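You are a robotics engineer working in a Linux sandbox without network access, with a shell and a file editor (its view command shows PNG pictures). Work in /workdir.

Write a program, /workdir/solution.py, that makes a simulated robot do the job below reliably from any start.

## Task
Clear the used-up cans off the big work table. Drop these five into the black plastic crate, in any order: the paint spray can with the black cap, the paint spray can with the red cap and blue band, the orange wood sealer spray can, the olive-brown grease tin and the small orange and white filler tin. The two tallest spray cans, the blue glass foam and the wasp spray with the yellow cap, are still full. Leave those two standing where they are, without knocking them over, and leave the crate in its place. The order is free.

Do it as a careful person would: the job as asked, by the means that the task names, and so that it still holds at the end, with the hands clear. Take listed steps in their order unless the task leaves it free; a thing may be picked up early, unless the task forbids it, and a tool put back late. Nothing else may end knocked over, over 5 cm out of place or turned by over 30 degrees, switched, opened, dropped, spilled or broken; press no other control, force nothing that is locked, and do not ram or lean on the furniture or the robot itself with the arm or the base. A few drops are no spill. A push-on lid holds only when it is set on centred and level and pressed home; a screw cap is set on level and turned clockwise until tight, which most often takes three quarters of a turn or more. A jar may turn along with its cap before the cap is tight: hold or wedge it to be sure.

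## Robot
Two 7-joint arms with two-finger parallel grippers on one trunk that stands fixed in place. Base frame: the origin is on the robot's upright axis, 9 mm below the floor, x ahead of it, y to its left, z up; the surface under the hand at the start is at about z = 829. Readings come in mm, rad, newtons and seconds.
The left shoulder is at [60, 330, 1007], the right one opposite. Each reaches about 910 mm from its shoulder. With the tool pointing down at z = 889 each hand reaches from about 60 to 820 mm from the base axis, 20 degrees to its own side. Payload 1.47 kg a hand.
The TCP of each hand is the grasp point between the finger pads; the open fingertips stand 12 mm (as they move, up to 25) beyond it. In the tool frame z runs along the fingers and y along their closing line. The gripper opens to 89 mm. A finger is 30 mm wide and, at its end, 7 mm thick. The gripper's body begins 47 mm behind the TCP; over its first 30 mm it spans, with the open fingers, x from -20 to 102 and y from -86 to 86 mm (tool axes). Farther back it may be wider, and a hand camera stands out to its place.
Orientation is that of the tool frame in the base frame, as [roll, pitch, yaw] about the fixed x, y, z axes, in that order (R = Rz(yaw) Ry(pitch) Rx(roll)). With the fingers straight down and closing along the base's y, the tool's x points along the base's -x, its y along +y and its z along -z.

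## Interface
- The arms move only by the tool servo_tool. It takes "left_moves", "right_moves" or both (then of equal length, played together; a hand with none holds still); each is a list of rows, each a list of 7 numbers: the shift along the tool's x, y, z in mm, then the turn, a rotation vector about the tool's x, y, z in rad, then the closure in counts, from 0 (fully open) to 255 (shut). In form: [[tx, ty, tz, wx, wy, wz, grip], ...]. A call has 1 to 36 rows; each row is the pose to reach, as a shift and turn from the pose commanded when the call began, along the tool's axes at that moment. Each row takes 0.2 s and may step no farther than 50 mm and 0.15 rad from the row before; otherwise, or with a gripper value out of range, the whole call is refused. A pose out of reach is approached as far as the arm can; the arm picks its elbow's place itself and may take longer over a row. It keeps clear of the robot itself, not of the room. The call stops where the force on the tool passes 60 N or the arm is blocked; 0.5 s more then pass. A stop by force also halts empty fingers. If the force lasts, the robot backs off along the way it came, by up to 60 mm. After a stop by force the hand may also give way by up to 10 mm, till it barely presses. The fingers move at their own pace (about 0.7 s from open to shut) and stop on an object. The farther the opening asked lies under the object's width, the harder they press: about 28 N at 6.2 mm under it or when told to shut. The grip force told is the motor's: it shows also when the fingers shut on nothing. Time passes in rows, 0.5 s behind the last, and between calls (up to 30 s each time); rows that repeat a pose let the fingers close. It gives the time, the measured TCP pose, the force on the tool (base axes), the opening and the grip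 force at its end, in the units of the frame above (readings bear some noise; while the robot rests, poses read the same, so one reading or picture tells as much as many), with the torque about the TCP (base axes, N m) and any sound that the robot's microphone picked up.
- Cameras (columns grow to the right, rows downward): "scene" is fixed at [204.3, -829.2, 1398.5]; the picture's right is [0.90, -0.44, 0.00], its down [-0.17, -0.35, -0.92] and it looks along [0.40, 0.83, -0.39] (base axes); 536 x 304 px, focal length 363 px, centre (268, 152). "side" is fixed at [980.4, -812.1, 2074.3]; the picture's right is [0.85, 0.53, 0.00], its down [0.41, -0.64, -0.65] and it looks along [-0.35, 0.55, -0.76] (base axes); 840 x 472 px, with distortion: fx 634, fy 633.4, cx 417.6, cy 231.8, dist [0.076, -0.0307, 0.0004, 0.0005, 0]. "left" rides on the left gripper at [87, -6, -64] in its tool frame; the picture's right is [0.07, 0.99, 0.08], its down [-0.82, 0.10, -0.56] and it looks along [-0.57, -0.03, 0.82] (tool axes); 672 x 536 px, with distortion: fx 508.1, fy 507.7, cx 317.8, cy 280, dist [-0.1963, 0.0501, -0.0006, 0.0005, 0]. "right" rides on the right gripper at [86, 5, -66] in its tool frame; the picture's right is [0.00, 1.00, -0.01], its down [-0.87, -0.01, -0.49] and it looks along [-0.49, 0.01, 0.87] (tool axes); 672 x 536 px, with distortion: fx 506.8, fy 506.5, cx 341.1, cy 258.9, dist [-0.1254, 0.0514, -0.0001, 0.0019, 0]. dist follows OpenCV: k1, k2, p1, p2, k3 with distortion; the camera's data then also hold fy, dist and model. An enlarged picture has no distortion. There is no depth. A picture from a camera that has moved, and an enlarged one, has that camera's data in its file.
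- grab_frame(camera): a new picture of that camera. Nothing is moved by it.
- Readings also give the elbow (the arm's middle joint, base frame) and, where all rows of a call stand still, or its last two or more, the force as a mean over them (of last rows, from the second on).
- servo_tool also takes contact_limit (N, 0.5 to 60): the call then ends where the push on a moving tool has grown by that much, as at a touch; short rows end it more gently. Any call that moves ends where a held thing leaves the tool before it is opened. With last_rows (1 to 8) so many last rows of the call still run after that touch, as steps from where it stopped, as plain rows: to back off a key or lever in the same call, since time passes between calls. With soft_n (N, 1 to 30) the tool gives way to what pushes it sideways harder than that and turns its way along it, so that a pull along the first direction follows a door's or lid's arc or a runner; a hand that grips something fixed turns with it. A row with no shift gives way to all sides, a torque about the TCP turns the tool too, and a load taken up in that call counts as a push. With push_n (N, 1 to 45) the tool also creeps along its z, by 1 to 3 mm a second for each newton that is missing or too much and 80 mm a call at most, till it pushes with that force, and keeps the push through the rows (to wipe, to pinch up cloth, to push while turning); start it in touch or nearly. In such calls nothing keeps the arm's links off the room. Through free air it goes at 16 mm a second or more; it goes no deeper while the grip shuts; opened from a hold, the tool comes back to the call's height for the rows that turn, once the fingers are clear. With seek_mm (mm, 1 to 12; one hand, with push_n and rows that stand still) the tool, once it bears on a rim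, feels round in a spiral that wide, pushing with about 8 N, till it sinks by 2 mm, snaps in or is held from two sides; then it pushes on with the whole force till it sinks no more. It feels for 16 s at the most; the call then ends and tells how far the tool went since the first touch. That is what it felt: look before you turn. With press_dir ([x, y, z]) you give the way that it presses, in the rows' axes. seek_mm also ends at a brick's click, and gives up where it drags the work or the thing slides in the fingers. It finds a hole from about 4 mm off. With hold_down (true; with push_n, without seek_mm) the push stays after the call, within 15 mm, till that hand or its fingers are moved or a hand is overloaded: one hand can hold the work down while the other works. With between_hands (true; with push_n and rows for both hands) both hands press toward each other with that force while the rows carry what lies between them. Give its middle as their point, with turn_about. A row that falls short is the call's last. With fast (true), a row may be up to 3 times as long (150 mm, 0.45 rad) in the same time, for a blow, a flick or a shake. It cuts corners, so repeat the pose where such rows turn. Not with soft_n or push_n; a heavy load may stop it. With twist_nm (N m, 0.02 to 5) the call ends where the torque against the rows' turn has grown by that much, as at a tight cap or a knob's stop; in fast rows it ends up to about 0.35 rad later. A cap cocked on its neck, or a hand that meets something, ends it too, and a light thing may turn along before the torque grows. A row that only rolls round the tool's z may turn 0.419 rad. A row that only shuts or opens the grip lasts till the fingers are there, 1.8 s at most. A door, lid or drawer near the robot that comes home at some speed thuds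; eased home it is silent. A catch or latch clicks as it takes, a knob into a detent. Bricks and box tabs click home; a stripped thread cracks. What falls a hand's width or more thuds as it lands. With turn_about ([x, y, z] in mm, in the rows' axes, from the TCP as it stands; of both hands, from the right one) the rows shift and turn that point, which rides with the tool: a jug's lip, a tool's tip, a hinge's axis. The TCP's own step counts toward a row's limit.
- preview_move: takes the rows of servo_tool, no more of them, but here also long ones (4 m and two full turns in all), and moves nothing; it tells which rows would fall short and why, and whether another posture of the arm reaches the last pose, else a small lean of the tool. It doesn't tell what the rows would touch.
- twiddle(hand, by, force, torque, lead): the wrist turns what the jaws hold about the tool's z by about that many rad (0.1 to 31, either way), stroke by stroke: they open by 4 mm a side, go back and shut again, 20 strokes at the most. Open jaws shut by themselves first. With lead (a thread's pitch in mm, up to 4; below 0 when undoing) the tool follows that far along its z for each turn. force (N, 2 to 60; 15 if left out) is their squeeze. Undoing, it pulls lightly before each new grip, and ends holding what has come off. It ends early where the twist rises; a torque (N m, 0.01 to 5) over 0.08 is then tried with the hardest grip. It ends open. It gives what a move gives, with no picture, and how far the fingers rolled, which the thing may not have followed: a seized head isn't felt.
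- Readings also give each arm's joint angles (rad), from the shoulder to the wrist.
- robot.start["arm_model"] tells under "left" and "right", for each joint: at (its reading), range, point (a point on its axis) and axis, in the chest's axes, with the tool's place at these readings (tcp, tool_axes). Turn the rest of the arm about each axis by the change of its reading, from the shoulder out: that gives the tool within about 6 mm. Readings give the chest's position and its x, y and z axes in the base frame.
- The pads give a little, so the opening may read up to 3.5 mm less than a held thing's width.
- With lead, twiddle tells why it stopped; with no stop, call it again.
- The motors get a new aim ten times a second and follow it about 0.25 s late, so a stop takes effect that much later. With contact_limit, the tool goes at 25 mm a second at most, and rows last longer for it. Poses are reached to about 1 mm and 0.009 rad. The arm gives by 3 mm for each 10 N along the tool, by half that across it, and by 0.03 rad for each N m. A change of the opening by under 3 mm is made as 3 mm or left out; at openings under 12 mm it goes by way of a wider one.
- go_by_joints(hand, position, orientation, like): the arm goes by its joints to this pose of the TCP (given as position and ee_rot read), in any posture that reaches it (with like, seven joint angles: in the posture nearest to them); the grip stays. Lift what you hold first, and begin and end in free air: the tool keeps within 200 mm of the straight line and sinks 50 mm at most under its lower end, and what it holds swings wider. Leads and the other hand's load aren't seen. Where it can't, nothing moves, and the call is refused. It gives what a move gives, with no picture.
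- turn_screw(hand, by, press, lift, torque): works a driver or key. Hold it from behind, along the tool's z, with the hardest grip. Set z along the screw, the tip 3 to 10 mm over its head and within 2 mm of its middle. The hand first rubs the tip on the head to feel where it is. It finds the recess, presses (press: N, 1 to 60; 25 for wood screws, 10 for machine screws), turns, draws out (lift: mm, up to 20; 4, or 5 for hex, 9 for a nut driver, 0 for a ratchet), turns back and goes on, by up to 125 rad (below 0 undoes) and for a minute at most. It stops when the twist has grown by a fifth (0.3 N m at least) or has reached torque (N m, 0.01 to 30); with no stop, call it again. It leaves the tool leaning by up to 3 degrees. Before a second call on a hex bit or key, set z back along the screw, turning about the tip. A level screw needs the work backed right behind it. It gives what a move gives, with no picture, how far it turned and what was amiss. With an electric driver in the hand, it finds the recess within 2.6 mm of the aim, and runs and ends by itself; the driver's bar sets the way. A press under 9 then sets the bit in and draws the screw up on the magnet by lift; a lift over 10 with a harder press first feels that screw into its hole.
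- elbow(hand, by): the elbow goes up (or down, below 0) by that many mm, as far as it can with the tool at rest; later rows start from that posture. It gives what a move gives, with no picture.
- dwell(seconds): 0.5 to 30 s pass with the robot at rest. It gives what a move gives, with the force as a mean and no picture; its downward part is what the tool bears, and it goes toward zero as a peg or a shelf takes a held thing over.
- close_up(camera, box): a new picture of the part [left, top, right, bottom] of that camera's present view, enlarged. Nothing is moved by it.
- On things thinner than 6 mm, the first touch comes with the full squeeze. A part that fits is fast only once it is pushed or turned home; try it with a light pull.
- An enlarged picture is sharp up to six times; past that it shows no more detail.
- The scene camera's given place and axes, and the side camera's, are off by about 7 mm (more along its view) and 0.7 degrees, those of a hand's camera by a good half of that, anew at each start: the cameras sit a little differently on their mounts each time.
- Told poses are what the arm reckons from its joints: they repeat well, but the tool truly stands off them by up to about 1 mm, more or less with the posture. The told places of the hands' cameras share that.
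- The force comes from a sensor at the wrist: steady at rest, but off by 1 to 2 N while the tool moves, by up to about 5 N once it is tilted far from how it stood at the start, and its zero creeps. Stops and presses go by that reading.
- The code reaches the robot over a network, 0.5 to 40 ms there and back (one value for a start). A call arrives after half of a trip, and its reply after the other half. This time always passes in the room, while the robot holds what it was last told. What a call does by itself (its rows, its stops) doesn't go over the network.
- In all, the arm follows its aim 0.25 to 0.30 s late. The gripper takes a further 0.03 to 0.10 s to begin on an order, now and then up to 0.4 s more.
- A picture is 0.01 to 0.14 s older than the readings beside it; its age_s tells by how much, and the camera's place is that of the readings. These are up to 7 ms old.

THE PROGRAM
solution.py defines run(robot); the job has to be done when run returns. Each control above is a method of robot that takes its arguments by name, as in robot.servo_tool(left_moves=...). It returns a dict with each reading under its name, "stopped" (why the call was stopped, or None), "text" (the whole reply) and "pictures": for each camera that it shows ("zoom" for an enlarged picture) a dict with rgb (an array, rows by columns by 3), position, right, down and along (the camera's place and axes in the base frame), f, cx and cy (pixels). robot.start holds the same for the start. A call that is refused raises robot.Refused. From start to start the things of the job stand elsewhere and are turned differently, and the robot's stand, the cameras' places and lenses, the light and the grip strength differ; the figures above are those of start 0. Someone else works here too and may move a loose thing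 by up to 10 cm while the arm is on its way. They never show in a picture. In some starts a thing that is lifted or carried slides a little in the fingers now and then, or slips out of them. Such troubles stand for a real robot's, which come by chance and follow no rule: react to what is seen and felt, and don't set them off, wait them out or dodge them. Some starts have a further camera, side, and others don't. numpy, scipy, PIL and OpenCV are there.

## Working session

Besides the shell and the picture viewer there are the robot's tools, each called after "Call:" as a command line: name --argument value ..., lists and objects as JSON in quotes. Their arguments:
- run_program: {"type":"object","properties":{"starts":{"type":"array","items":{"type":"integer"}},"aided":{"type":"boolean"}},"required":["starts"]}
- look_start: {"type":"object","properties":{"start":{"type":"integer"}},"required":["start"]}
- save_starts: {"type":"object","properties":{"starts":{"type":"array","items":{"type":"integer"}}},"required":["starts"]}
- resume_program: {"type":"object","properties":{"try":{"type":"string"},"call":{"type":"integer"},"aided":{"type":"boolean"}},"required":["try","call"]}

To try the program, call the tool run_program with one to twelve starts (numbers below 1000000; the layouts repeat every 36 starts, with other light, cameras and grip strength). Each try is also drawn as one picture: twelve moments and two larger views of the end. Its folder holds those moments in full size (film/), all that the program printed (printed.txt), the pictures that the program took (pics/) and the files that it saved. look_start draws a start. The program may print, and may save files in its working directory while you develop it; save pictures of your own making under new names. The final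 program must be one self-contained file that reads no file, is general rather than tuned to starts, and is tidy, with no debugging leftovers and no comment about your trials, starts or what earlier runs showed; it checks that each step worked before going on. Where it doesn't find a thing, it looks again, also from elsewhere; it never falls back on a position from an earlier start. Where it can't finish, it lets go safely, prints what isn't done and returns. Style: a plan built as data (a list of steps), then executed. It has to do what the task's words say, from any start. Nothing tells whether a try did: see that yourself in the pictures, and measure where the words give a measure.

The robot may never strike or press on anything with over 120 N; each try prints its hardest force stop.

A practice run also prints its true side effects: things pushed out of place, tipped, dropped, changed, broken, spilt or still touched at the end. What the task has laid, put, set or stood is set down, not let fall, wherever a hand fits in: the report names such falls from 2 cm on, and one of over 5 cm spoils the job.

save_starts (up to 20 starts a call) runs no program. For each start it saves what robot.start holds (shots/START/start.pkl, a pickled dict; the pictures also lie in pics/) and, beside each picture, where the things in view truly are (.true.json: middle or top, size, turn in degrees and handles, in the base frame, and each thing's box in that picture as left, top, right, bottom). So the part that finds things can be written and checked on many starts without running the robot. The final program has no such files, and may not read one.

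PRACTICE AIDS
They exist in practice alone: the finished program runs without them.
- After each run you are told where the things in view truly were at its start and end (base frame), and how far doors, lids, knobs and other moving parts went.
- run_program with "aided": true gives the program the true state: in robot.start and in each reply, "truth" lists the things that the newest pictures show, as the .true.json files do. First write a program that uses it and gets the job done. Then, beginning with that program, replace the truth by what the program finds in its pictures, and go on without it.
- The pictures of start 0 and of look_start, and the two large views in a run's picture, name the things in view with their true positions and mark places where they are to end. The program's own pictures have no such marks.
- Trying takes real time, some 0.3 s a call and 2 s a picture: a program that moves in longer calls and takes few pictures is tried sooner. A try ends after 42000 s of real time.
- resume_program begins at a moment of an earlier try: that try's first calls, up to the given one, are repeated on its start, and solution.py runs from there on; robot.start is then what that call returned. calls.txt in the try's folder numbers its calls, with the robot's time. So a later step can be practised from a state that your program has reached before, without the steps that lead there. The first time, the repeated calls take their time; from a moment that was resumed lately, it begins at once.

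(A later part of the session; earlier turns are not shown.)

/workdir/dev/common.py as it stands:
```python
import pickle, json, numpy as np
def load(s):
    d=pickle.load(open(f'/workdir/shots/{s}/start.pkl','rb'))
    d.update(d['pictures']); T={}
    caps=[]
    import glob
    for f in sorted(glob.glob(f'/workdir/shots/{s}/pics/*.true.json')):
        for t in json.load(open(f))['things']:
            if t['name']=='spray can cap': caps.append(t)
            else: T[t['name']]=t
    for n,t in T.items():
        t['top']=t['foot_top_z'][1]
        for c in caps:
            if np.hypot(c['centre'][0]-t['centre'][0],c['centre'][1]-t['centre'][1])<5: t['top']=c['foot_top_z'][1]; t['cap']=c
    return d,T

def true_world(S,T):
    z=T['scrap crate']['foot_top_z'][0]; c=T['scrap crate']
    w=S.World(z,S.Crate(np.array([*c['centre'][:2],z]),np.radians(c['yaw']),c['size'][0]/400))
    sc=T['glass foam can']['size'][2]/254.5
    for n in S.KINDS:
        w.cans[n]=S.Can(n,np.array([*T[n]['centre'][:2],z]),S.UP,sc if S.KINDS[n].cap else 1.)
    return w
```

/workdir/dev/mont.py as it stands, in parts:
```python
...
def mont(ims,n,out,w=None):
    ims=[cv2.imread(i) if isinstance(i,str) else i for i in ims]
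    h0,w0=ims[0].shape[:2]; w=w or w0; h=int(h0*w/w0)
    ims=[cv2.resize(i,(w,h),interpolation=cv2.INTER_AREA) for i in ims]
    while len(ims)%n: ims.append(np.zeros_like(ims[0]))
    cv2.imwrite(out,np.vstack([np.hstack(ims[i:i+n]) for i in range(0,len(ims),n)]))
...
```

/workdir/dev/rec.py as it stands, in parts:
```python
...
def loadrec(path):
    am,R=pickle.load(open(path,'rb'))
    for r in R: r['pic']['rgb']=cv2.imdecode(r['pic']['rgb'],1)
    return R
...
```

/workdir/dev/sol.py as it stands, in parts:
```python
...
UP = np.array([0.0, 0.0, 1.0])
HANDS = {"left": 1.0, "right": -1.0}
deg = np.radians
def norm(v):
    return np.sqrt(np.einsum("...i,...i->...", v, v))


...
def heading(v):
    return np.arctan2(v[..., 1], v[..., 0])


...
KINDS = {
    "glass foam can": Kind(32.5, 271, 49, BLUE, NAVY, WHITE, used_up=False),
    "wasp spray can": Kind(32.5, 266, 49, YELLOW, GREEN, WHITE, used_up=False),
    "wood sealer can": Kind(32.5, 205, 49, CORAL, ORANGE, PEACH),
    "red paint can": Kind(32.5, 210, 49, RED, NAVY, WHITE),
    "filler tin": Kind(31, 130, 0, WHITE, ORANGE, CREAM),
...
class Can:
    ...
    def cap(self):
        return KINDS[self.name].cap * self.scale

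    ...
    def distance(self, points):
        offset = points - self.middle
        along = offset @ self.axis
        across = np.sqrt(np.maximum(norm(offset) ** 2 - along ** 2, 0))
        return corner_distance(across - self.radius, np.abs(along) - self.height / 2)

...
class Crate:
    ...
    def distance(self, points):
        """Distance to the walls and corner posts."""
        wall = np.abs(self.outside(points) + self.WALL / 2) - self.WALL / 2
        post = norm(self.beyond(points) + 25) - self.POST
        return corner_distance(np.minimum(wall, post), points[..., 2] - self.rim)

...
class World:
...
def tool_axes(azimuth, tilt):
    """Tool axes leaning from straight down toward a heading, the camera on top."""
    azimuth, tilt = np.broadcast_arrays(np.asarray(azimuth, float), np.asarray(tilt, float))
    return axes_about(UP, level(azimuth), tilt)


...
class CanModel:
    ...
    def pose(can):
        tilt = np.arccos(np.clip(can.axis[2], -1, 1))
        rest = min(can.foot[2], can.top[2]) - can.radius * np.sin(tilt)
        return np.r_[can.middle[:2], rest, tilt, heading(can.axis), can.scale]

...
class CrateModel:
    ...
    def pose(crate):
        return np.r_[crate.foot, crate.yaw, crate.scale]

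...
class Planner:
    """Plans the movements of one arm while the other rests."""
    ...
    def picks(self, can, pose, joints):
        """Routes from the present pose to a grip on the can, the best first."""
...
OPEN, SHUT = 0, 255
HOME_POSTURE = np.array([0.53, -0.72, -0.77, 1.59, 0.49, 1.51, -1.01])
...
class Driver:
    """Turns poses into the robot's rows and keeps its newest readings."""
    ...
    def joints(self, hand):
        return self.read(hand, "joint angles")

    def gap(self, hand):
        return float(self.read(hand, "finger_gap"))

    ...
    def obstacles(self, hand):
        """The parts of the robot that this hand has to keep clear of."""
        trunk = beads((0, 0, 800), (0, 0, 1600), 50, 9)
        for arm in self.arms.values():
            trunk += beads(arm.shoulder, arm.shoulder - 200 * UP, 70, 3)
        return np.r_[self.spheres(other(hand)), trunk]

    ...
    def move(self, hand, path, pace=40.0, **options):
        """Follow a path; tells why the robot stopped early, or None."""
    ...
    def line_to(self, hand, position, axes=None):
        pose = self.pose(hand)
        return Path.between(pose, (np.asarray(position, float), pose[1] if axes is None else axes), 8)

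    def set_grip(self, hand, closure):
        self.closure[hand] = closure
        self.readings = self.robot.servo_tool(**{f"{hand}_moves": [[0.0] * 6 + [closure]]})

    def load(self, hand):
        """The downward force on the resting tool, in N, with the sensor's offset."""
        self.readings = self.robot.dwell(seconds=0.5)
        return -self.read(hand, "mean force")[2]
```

View /workdir/dev/v.png

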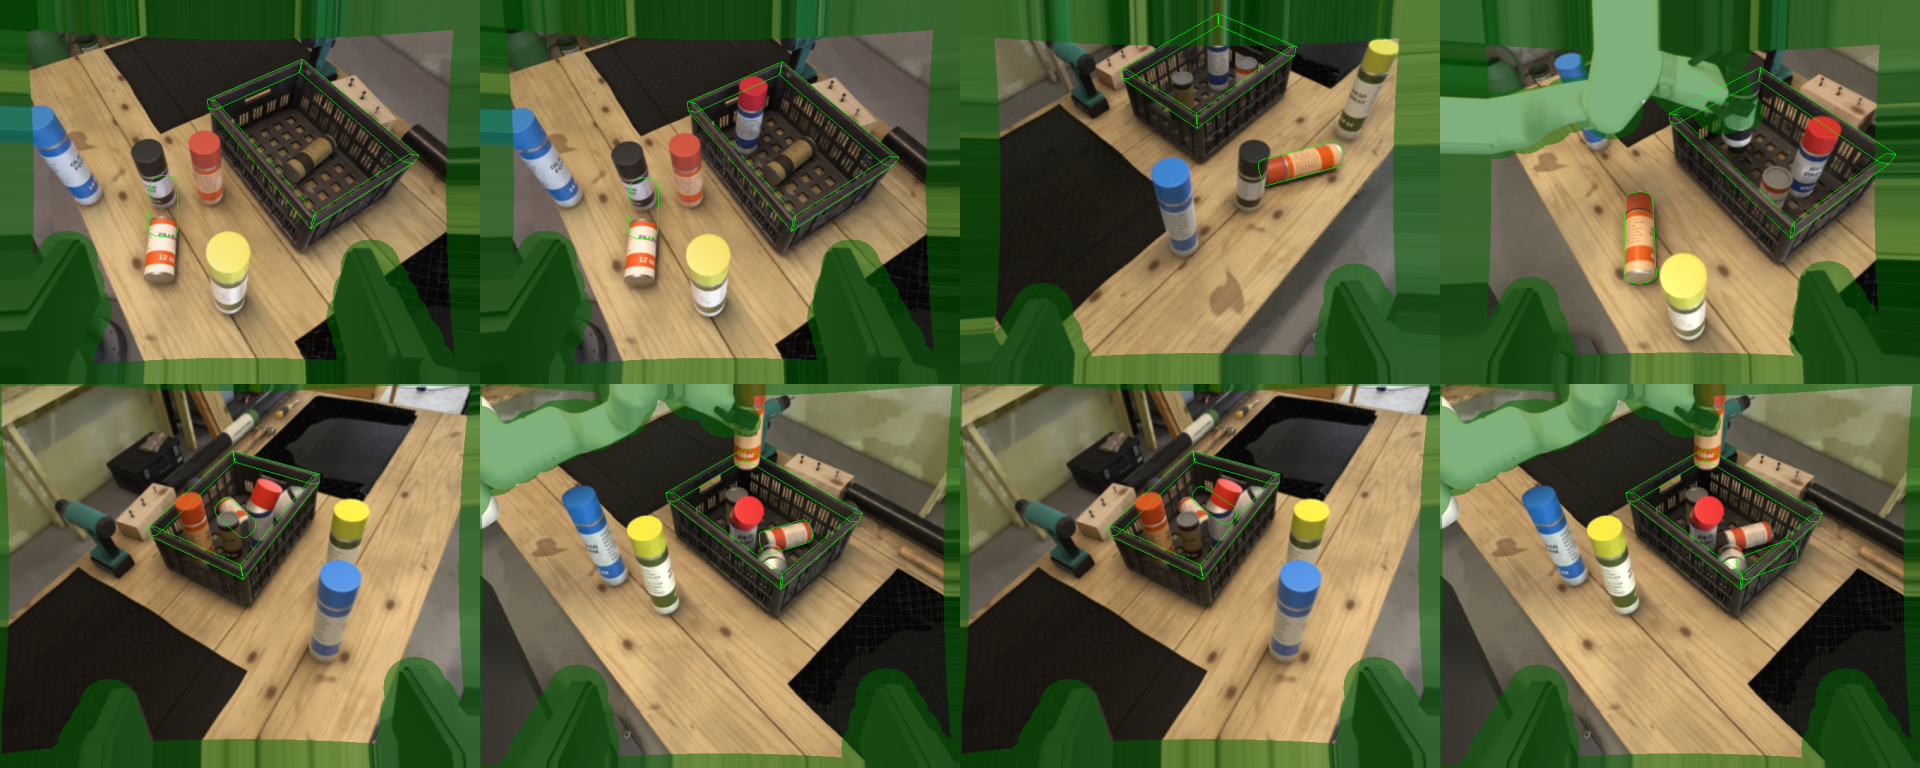

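```bash
cd /workdir; ls runs/009_start5; for s in 0 3 4 5 6 7; do echo == $s; grep -v '^home' runs/009_start$s/printed.txt | sed 's/\[(.*)\]//' | cut -c1-150; done; cd dev; python3 -c "
from rec import *
am,R=pickle.load(open('../runs/009_start5/rec.pkl','rb'))
for r in R:
    if r['tag']=='home':
        print([(t['name'][:5],t['centre'],t['tilt']) for t in r['truth'] if t['centre'][0]>690 and t['name'][:5] in('spray','black','red p','wood ')])
"; cat ../runs/010_start25/printed.txt | cut -c1-150 | tail -20
```

```text
calls.txt
film
film.png
pics
printed.txt
rec.pkl
solution.py
== 0
grease l dq 0.01 wt 2.5  fall 48 -> tilt 0 d 0
filler r dq 0.05 wt 2.5  fall 55 -> tilt 0 d 5
red pa l dq 0.05 wt 4.3  fall 57 -> tilt 0 d 2
black  r dq 0.02 wt 3.5  fall 88 -> tilt 0 d 5
wood s l dq 0.02 wt 4.3  fall 109 -> tilt 0 d 17
== 3
grease l dq 0.01 wt 4.8  fall 58 -> tilt 90 d 146
STOP lift stopped in row 8 (right hand): the held thing left the tool; the commanded pose is now the measured one [ 2.33444374e-01  5.07752549e-03 -8.
filler r dq 0.01 wt 0.2  fall -99 -> tilt 90 d 423
red pa r dq 0.00 wt 4.1  fall 35 -> tilt 0 d 6
   >>> black paint can back off 140.1 grease tin [ 845. -177.  818.] [ 844. -172.  819.] 90
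black  l dq 0.04 wt 4.7  fall 90 -> tilt 0 d 22
wood s r dq 0.04 wt 3.4  fall 61 -> tilt 0 d 10
== 4
grease r dq 0.01 wt 2.9  fall 13 -> tilt 0 d 2
STOP lower stopped in row 9 (right hand): the held thing left the tool; the commanded pose is now the measured one [ 4.23266525e+00 -3.97626433e-02  7
red pa r dq 0.02 wt 4.6  fall -99 -> tilt 0 d 6
filler r dq 0.01 wt 2.7  fall 55 -> tilt 0 d 2
STOP lift stopped in row 12 (left hand): the held thing left the tool; the commanded pose is now the measured one [  0.93021962  -1.95809749 -10.21922
wood s l dq 0.06 wt 0.2  fall -99 -> tilt 90 d 293
black  l dq 0.05 wt 4.1  fall 76 -> tilt 0 d 1
== 5
filler r dq 0.01 wt 5.7  fall 60 -> tilt 90 d 124
grease l dq 0.04 wt 5.2  fall 0 -> tilt 0 d 1
black  r dq 0.07 wt 3.1  fall 74 -> tilt 55 d 101
red pa r dq 0.01 wt 3.9  fall 63 -> tilt 0 d 6
wood s l dq 0.04 wt 2.9  fall 109 -> tilt 0 d 1
== 6
filler r dq 0.01 wt 4.9  fall 10 -> tilt 0 d 2
grease r dq 0.01 wt 3.5  fall 35 -> tilt 0 d 9
red pa r dq 0.01 wt 2.4  fall 11 -> tilt 0 d 2
black  l dq 0.02 wt 2.9  fall 59 -> tilt 0 d 2
wood s r dq 0.02 wt 3.3  fall 59 -> tilt 0 d 2
== 7
grease r dq 0.07 wt 4.3  fall 1 -> tilt 0 d 0
filler r dq 0.16 wt 4.2  fall 48 -> tilt 0 d 11
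red pa r dq 0.00 wt 1.7  fall 36 -> tilt 0 d 3
black  l dq 0.03 wt 1.9  fall 75 -> tilt 0 d 2
wood s r dq 0.03 wt 1.8  fall 74 -> tilt 0 d 7
[]
[]
[('black', [757.0, -154.0, 902.0], 55)]
[('black', [759.0, -155.0, 901.0], 55), ('red p', [760.0, -47.0, 924.0], 0)]
[('black', [759.0, -155.0, 901.0], 55), ('red p', [760.0, -47.0, 924.0], 0), ('wood ', [878.0, 76.0, 922.0], 0)]
[(200, 90, np.float64(1.6), 0, [0.0, 0.04], None), (200, 75, np.float64(1.6), 0, [0.01, 0.07], None), (200, 62, np.float64(1.7), 0, [-0.05, 0.05], Non
60 150 110 0 [ -1.   2. -57.] 0
60 130 120 0 [  1.   1. -59.] 0
60 110 120 0 [  3. -11. -59.] 0
60 170 100 0 [ -1. -15. -59.] 0
60 150 90 0 [  2. -24. -59.] 0
60 110 90 2 [ -6.  12. -28.] 0
60 200 90 2 [ -2.  -6. -29.] 0
60 200 75 0 [  1.   6. -59.] 0
60 150 75 0 [  0.   4. -60.] 0
60 110 75 0 [  0.   1. -59.] 0
100 150 110 1 [ -3. -15. -98.] 0
100 130 120 0 [ -25.  -29. -101.] 90
```

```bash
cd /workdir; ls runs/009_start5/film; cd dev; python3 -c "
from rec import *; from mont import mont
R=loadrec('../runs/009_start5/rec.pkl')
for r in R[19:]:
    print(r['tag'][:9],[(t['centre'],t['tilt']) for t in r['truth'] if 'cap' in t['name'] and t['centre'][2]<1020])
import glob
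f=sorted(glob.glob('../runs/009_start5/film/*'))
ims=[R[i]['pic']['rgb'][80:330,300:613,::-1] for i in (23,27)]+[R[-1]['pic']['rgb'][80:330,170:483,::-1]]
mont([cv2.resize(i,None,fx=2,fy=2) for i in ims],3,'v.png')
"; cat e2.py | head -60
```

```text
00_0s.png
01_14s.png
02_33s.png
03_49s.png
04_60s.png
05_75s.png
06_98s.png
07_110s.png
08_123s.png
09_139s.png
10_166s.png
11_178s.png
home [([447.0, 392.0, 983.0], 0), ([493.0, -262.0, 1003.0], 0)]
hover:bla [([447.0, 392.0, 983.0], 0), ([584.0, 149.0, 998.0], 0)]
descend:b [([447.0, 392.0, 983.0], 0), ([584.0, 149.0, 998.0], 0)]
carry:bla [([584.0, 149.0, 998.0], 0), ([493.0, -262.0, 1003.0], 0)]
home [([493.0, -262.0, 1003.0], 0)]
hover:red [([493.0, -262.0, 1003.0], 0)]
descend:r [([493.0, -262.0, 1003.0], 0), ([733.0, -27.0, 859.0], 90)]
carry:red [([733.0, -27.0, 859.0], 90), ([584.0, 149.0, 998.0], 0)]
home []
hover:woo [([584.0, 149.0, 998.0], 0), ([725.0, 95.0, 859.0], 90), ([752.0, -65.0, 1007.0], 29)]
descend:w [([584.0, 149.0, 998.0], 0), ([725.0, 95.0, 859.0], 90), ([752.0, -65.0, 1007.0], 29)]
carry:woo [([752.0, -65.0, 1007.0], 29), ([725.0, 95.0, 859.0], 90)]
home []

D=np.radians
def run(robot):
    b=Bot(robot); out=[]
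    for h in ('left','right'):
        p,R=b.pose(h); b.move(h,[([p[0],p[1],1300],R)])
    for h,sg in (('left',1),('right',-1)):
        p=np.array([450,sg*330,1330.]);R=tool_axes(0,D(30))
        q,e=b.kin[h].ik(p,R,[0,-.3,0,1.4,0,1.5,0],True)
        b.joints(h,p,R,q)
    b.move('left',[([450,230,1330],tool_axes(D(-90),D(115)))])
    for q in ([0,.6,0,.97,0,0.3,0],[0,.9,1.57,0.0,0,0.0,0],[0,.6,0,.97,1.57,0.3,0]):
        q=np.array(q,float);p,R=b.kin['right'].fk(q)[:2]
        try: b.joints('right',p,R,q)
        except robot.Refused as e: print(e); continue
        r=robot.grab_frame(camera='left'); out.append((b.q('right'),r['pictures']['left']))
    pickle.dump(out,open('arm.pkl','wb'))
```

View /workdir/dev/v.png

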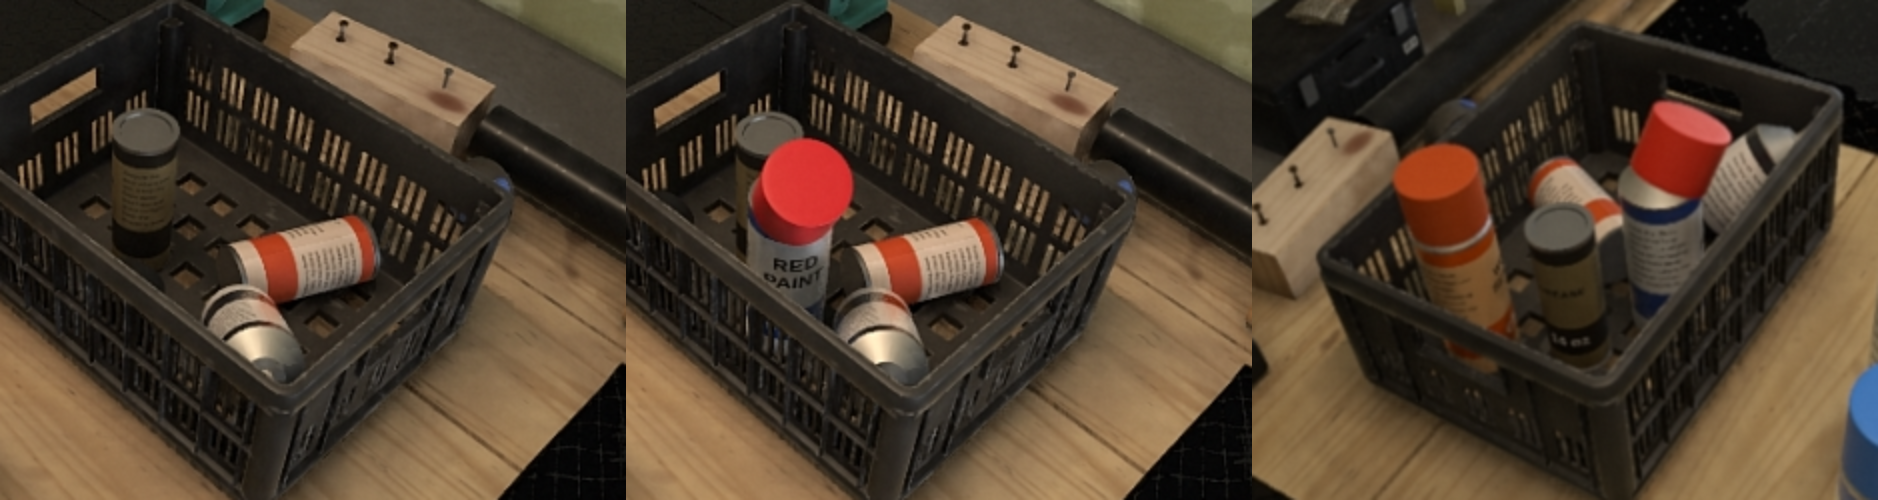

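```bash
cd /workdir/dev; cat > e6.py <<'E'


def run(robot):
    dr=Driver(robot); w=World()
    def sp(h,x,y,z,az,t): return np.array([x,y*HANDS[h],z*1.]),tool_axes(deg(az*HANDS[h]),deg(t))
    home={h:sp(h,380,440,1400,-50,65) for h in HANDS}
    def upd(truth):
        for t in truth:
            n=t['name']
            if n=='scrap crate': w.table=t['foot_top_z'][0]; w.crate=Crate(np.array([*t['centre'][:2],w.table]),deg(t['yaw']),t['size'][0]/400)
            if n in KINDS and n not in w.cans:
                K=KINDS[n]; w.cans[n]=Can(n,np.array([*t['centre'][:2],t['foot_top_z'][0]]),UP,max(t['size'])/(K.height-(16.5 if K.cap else 0)))
    def gohome(h):
        try: dr.readings=robot.go_by_joints(hand=h,position=home[h][0].tolist(),orientation=Rotation.from_matrix(home[h][1]).as_euler('xyz').tolist(),like=HOME_POSTURE.tolist())
        except robot.Refused as e: dr.move(h,dr.line_to(h,*home[h]))
    upd(robot.start['truth'])
    for h in HANDS: dr.move(h,dr.line_to(h,np.r_[dr.pose(h)[0][:2],1300]))
    for h in HANDS: gohome(h); upd(robot.grab_frame(camera=h)['truth'])
    for n,h,spot in (('red paint can','left',[600,480]),('black paint can','right',[600,-500])):
        P=Planner(w,dr.arms[h],dr.obstacles(h)); r=P.picks(w.cans[n],dr.pose(h),dr.joints(h))[0]
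        for leg in r.legs.values(): dr.move(h,leg,30)
        dr.set_grip(h,SHUT); dr.move(h,dr.line_to(h,np.r_[dr.pose(h)[0][:2],1270])); held=r.hold.can
        print(n,w.distance(np.r_[spot,w.table+30],n))
        dr.move(h,dr.line_to(h,np.r_[spot[0]-100,spot[1],1230],tool_axes(0.,deg(20))))
        for fall,inc in [(30,0),(50,0),(50,10),(50,-10),(80,0),(80,10),(80,-10),(110,0),(110,10),(110,-10),(150,0),(150,20),(150,-20),(200,0),(200,30),(200,-30)]:
            tilt=np.arctan2(held.axis[0],-held.axis[2])-np.pi/2+deg(inc); R=tool_axes(0.,tilt)
            pos=np.r_[spot,w.table+held.radius+fall]-R@held.middle
            s=dr.move(h,dr.line_to(h,pos,R)); dr.set_grip(h,OPEN); snd=dr.readings.get('sound')
            dr.move(h,dr.line_to(h,np.r_[spot[0]-40,spot[1],w.table+270],tool_axes(0.,deg(25)))); robot.dwell(seconds=3)
            tr=robot.grab_frame(camera=h)['truth']; c=[t for t in tr if t['name']==n]
            if not c: print('lost'); break
            c=c[0]; cc=np.array(c['centre']); cap=min([t for t in tr if 'cap' in t['name']],key=lambda t:norm(t['centre']-cc)); d=cap['centre']-cc
            print(fall,inc,s,'cap',round(norm(d)),cap['tilt'],c['tilt'],(cc-np.r_[spot,w.table]).round(),round(np.degrees(heading(d))))
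            if abs(norm(d)-(held.height/2-16*held.scale))>4 or c['tilt']<80 or abs(cc[1]-spot[1])>170: break
            R=tool_axes(heading(d),0.); g=cc+2*UP
            dr.move(h,dr.line_to(h,g+80*UP,R)); s=dr.move(h,dr.line_to(h,g,R),15); dr.set_grip(h,SHUT)
            if s or dr.gap(h)<40: print('miss',s); break
            held=replace(held,axis=np.array([1.,0,0]),foot=np.array([-(held.height-16.5)/2,0,2]))
            dr.move(h,dr.line_to(h,g+80*UP,R))
        dr.set_grip(h,OPEN); dr.move(h,dr.line_to(h,np.r_[450,dr.pose(h)[0][1],1230])); gohome(h)
E
cat sol.py e6.py > ../solution.py; python3 -c "
from common import *
d,T=load(0); print({n[:6]:t['centre'][:2] for n,t in T.items()})"
```

```text
{'black ': [500.0, 424.0], 'scrap ': [863.0, 17.0], 'red pa': [436.0, -312.0], 'wood s': [512.0, 212.0], 'grease': [376.0, 314.0], 'filler': [465.0, -47.0], 'glass ': [515.0, 111.0], 'wasp s': [606.0, -237.0]}
```

Call:
run_program --starts '[0]' --aided true

```text
start 0: the program crashed; ended at 275 s after 159 calls; force stops 0; side effects: none; picture: runs/011_start0/film.png
truly, at the start (base frame, mm): black paint can middle [500.0, 424.0, 911.0], turned -78.0 degrees; scrap crate middle [863.0, 17.0, 910.0], turned -81.0 degrees; red paint can middle [436.0, -312.0, 920.0], turned -59.0 degrees; wood sealer can middle [512.0, 212.0, 918.0], turned -173.0 degrees; grease tin middle [376.0, 314.0, 904.0], turned 51.0 degrees; filler tin middle [465.0, -47.0, 894.0], turned -12.0 degrees; glass foam can middle [515.0, 111.0, 949.0], turned 56.0 degrees; wasp spray can middle [606.0, -237.0, 947.0], turned 111.0 degrees; spray can cap middle [515.0, 111.0, 1063.0], turned 56.0 degrees; spray can cap middle [512.0, 212.0, 1000.0], turned -173.0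 degrees; spray can cap middle [436.0, -312.0, 1005.0], turned -59.0 degrees; spray can cap middle [606.0, -237.0, 1058.0], turned 111.0 degrees; spray can cap middle [500.0, 424.0, 986.0], turned -78.0 degrees
truly, at the end (base frame, mm): black paint can middle [502.0, 417.0, 911.0], turned -82.0 degrees; scrap crate middle [863.0, 17.0, 910.0], turned -81.0 degrees; red paint can middle [594.0, 484.0, 859.0], turned 91.0 degrees; wood sealer can middle [512.0, 212.0, 918.0], turned -173.0 degrees; grease tin middle [376.0, 314.0, 904.0], turned 51.0 degrees; filler tin middle [465.0, -47.0, 894.0], turned -12.0 degrees; glass foam can middle [515.0, 111.0, 949.0], turned 56.0 degrees; wasp spray can middle [606.0, -237.0, 947.0], turned 111.0 degrees; spray can cap middle [502.0, 417.0, 986.0], turned -82.0 degrees
red paint can 83.70460927532814
30 0 None cap 84 90 90 [-10.   1.  30.] -1
50 0 None cap 85 90 90 [-7. -1. 31.] -1
50 10 None cap 85 90 90 [-3.  3. 30.] 0
50 -10 None cap 84 90 90 [-2.  3. 30.] 0
80 0 None cap 85 90 90 [-4. -3. 30.] -1
80 10 None cap 85 90 90 [-4.  2. 30.] 0
80 -10 None cap 85 90 90 [-5.  2. 30.] 0
110 0 None cap 84 90 90 [-5.  0. 30.] 1
110 10 None cap 85 90 90 [-3.  0. 30.] 0
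110 -10 None cap 84 90 90 [-11.   0.  30.] 0
150 0 None cap 84 90 90 [ 0.  2. 30.] 1
150 20 None cap 85 90 90 [ 3.  9. 30.] -1
150 -20 None cap 84 90 90 [-23.  -6.  30.] -3
200 0 None cap 84 90 90 [-11.  -4.  30.] -2
200 30 None cap 85 90 90 [20.  2. 30.] 1
200 -30 None cap 85 90 90 [-7.  6. 30.] 1
Traceback (most recent call last):
  File "solution.py", line 982, in run
    P=Planner(w,dr.arms[h],dr.obstacles(h)); r=P.picks(w.cans[n],dr.pose(h),dr.joints(h))[0]
                                               ~~~~~~~~~~~~~~~~~~~~~~~~~~~~~~~~~~~~~~~~~~^^^
IndexError: list index out of range
```

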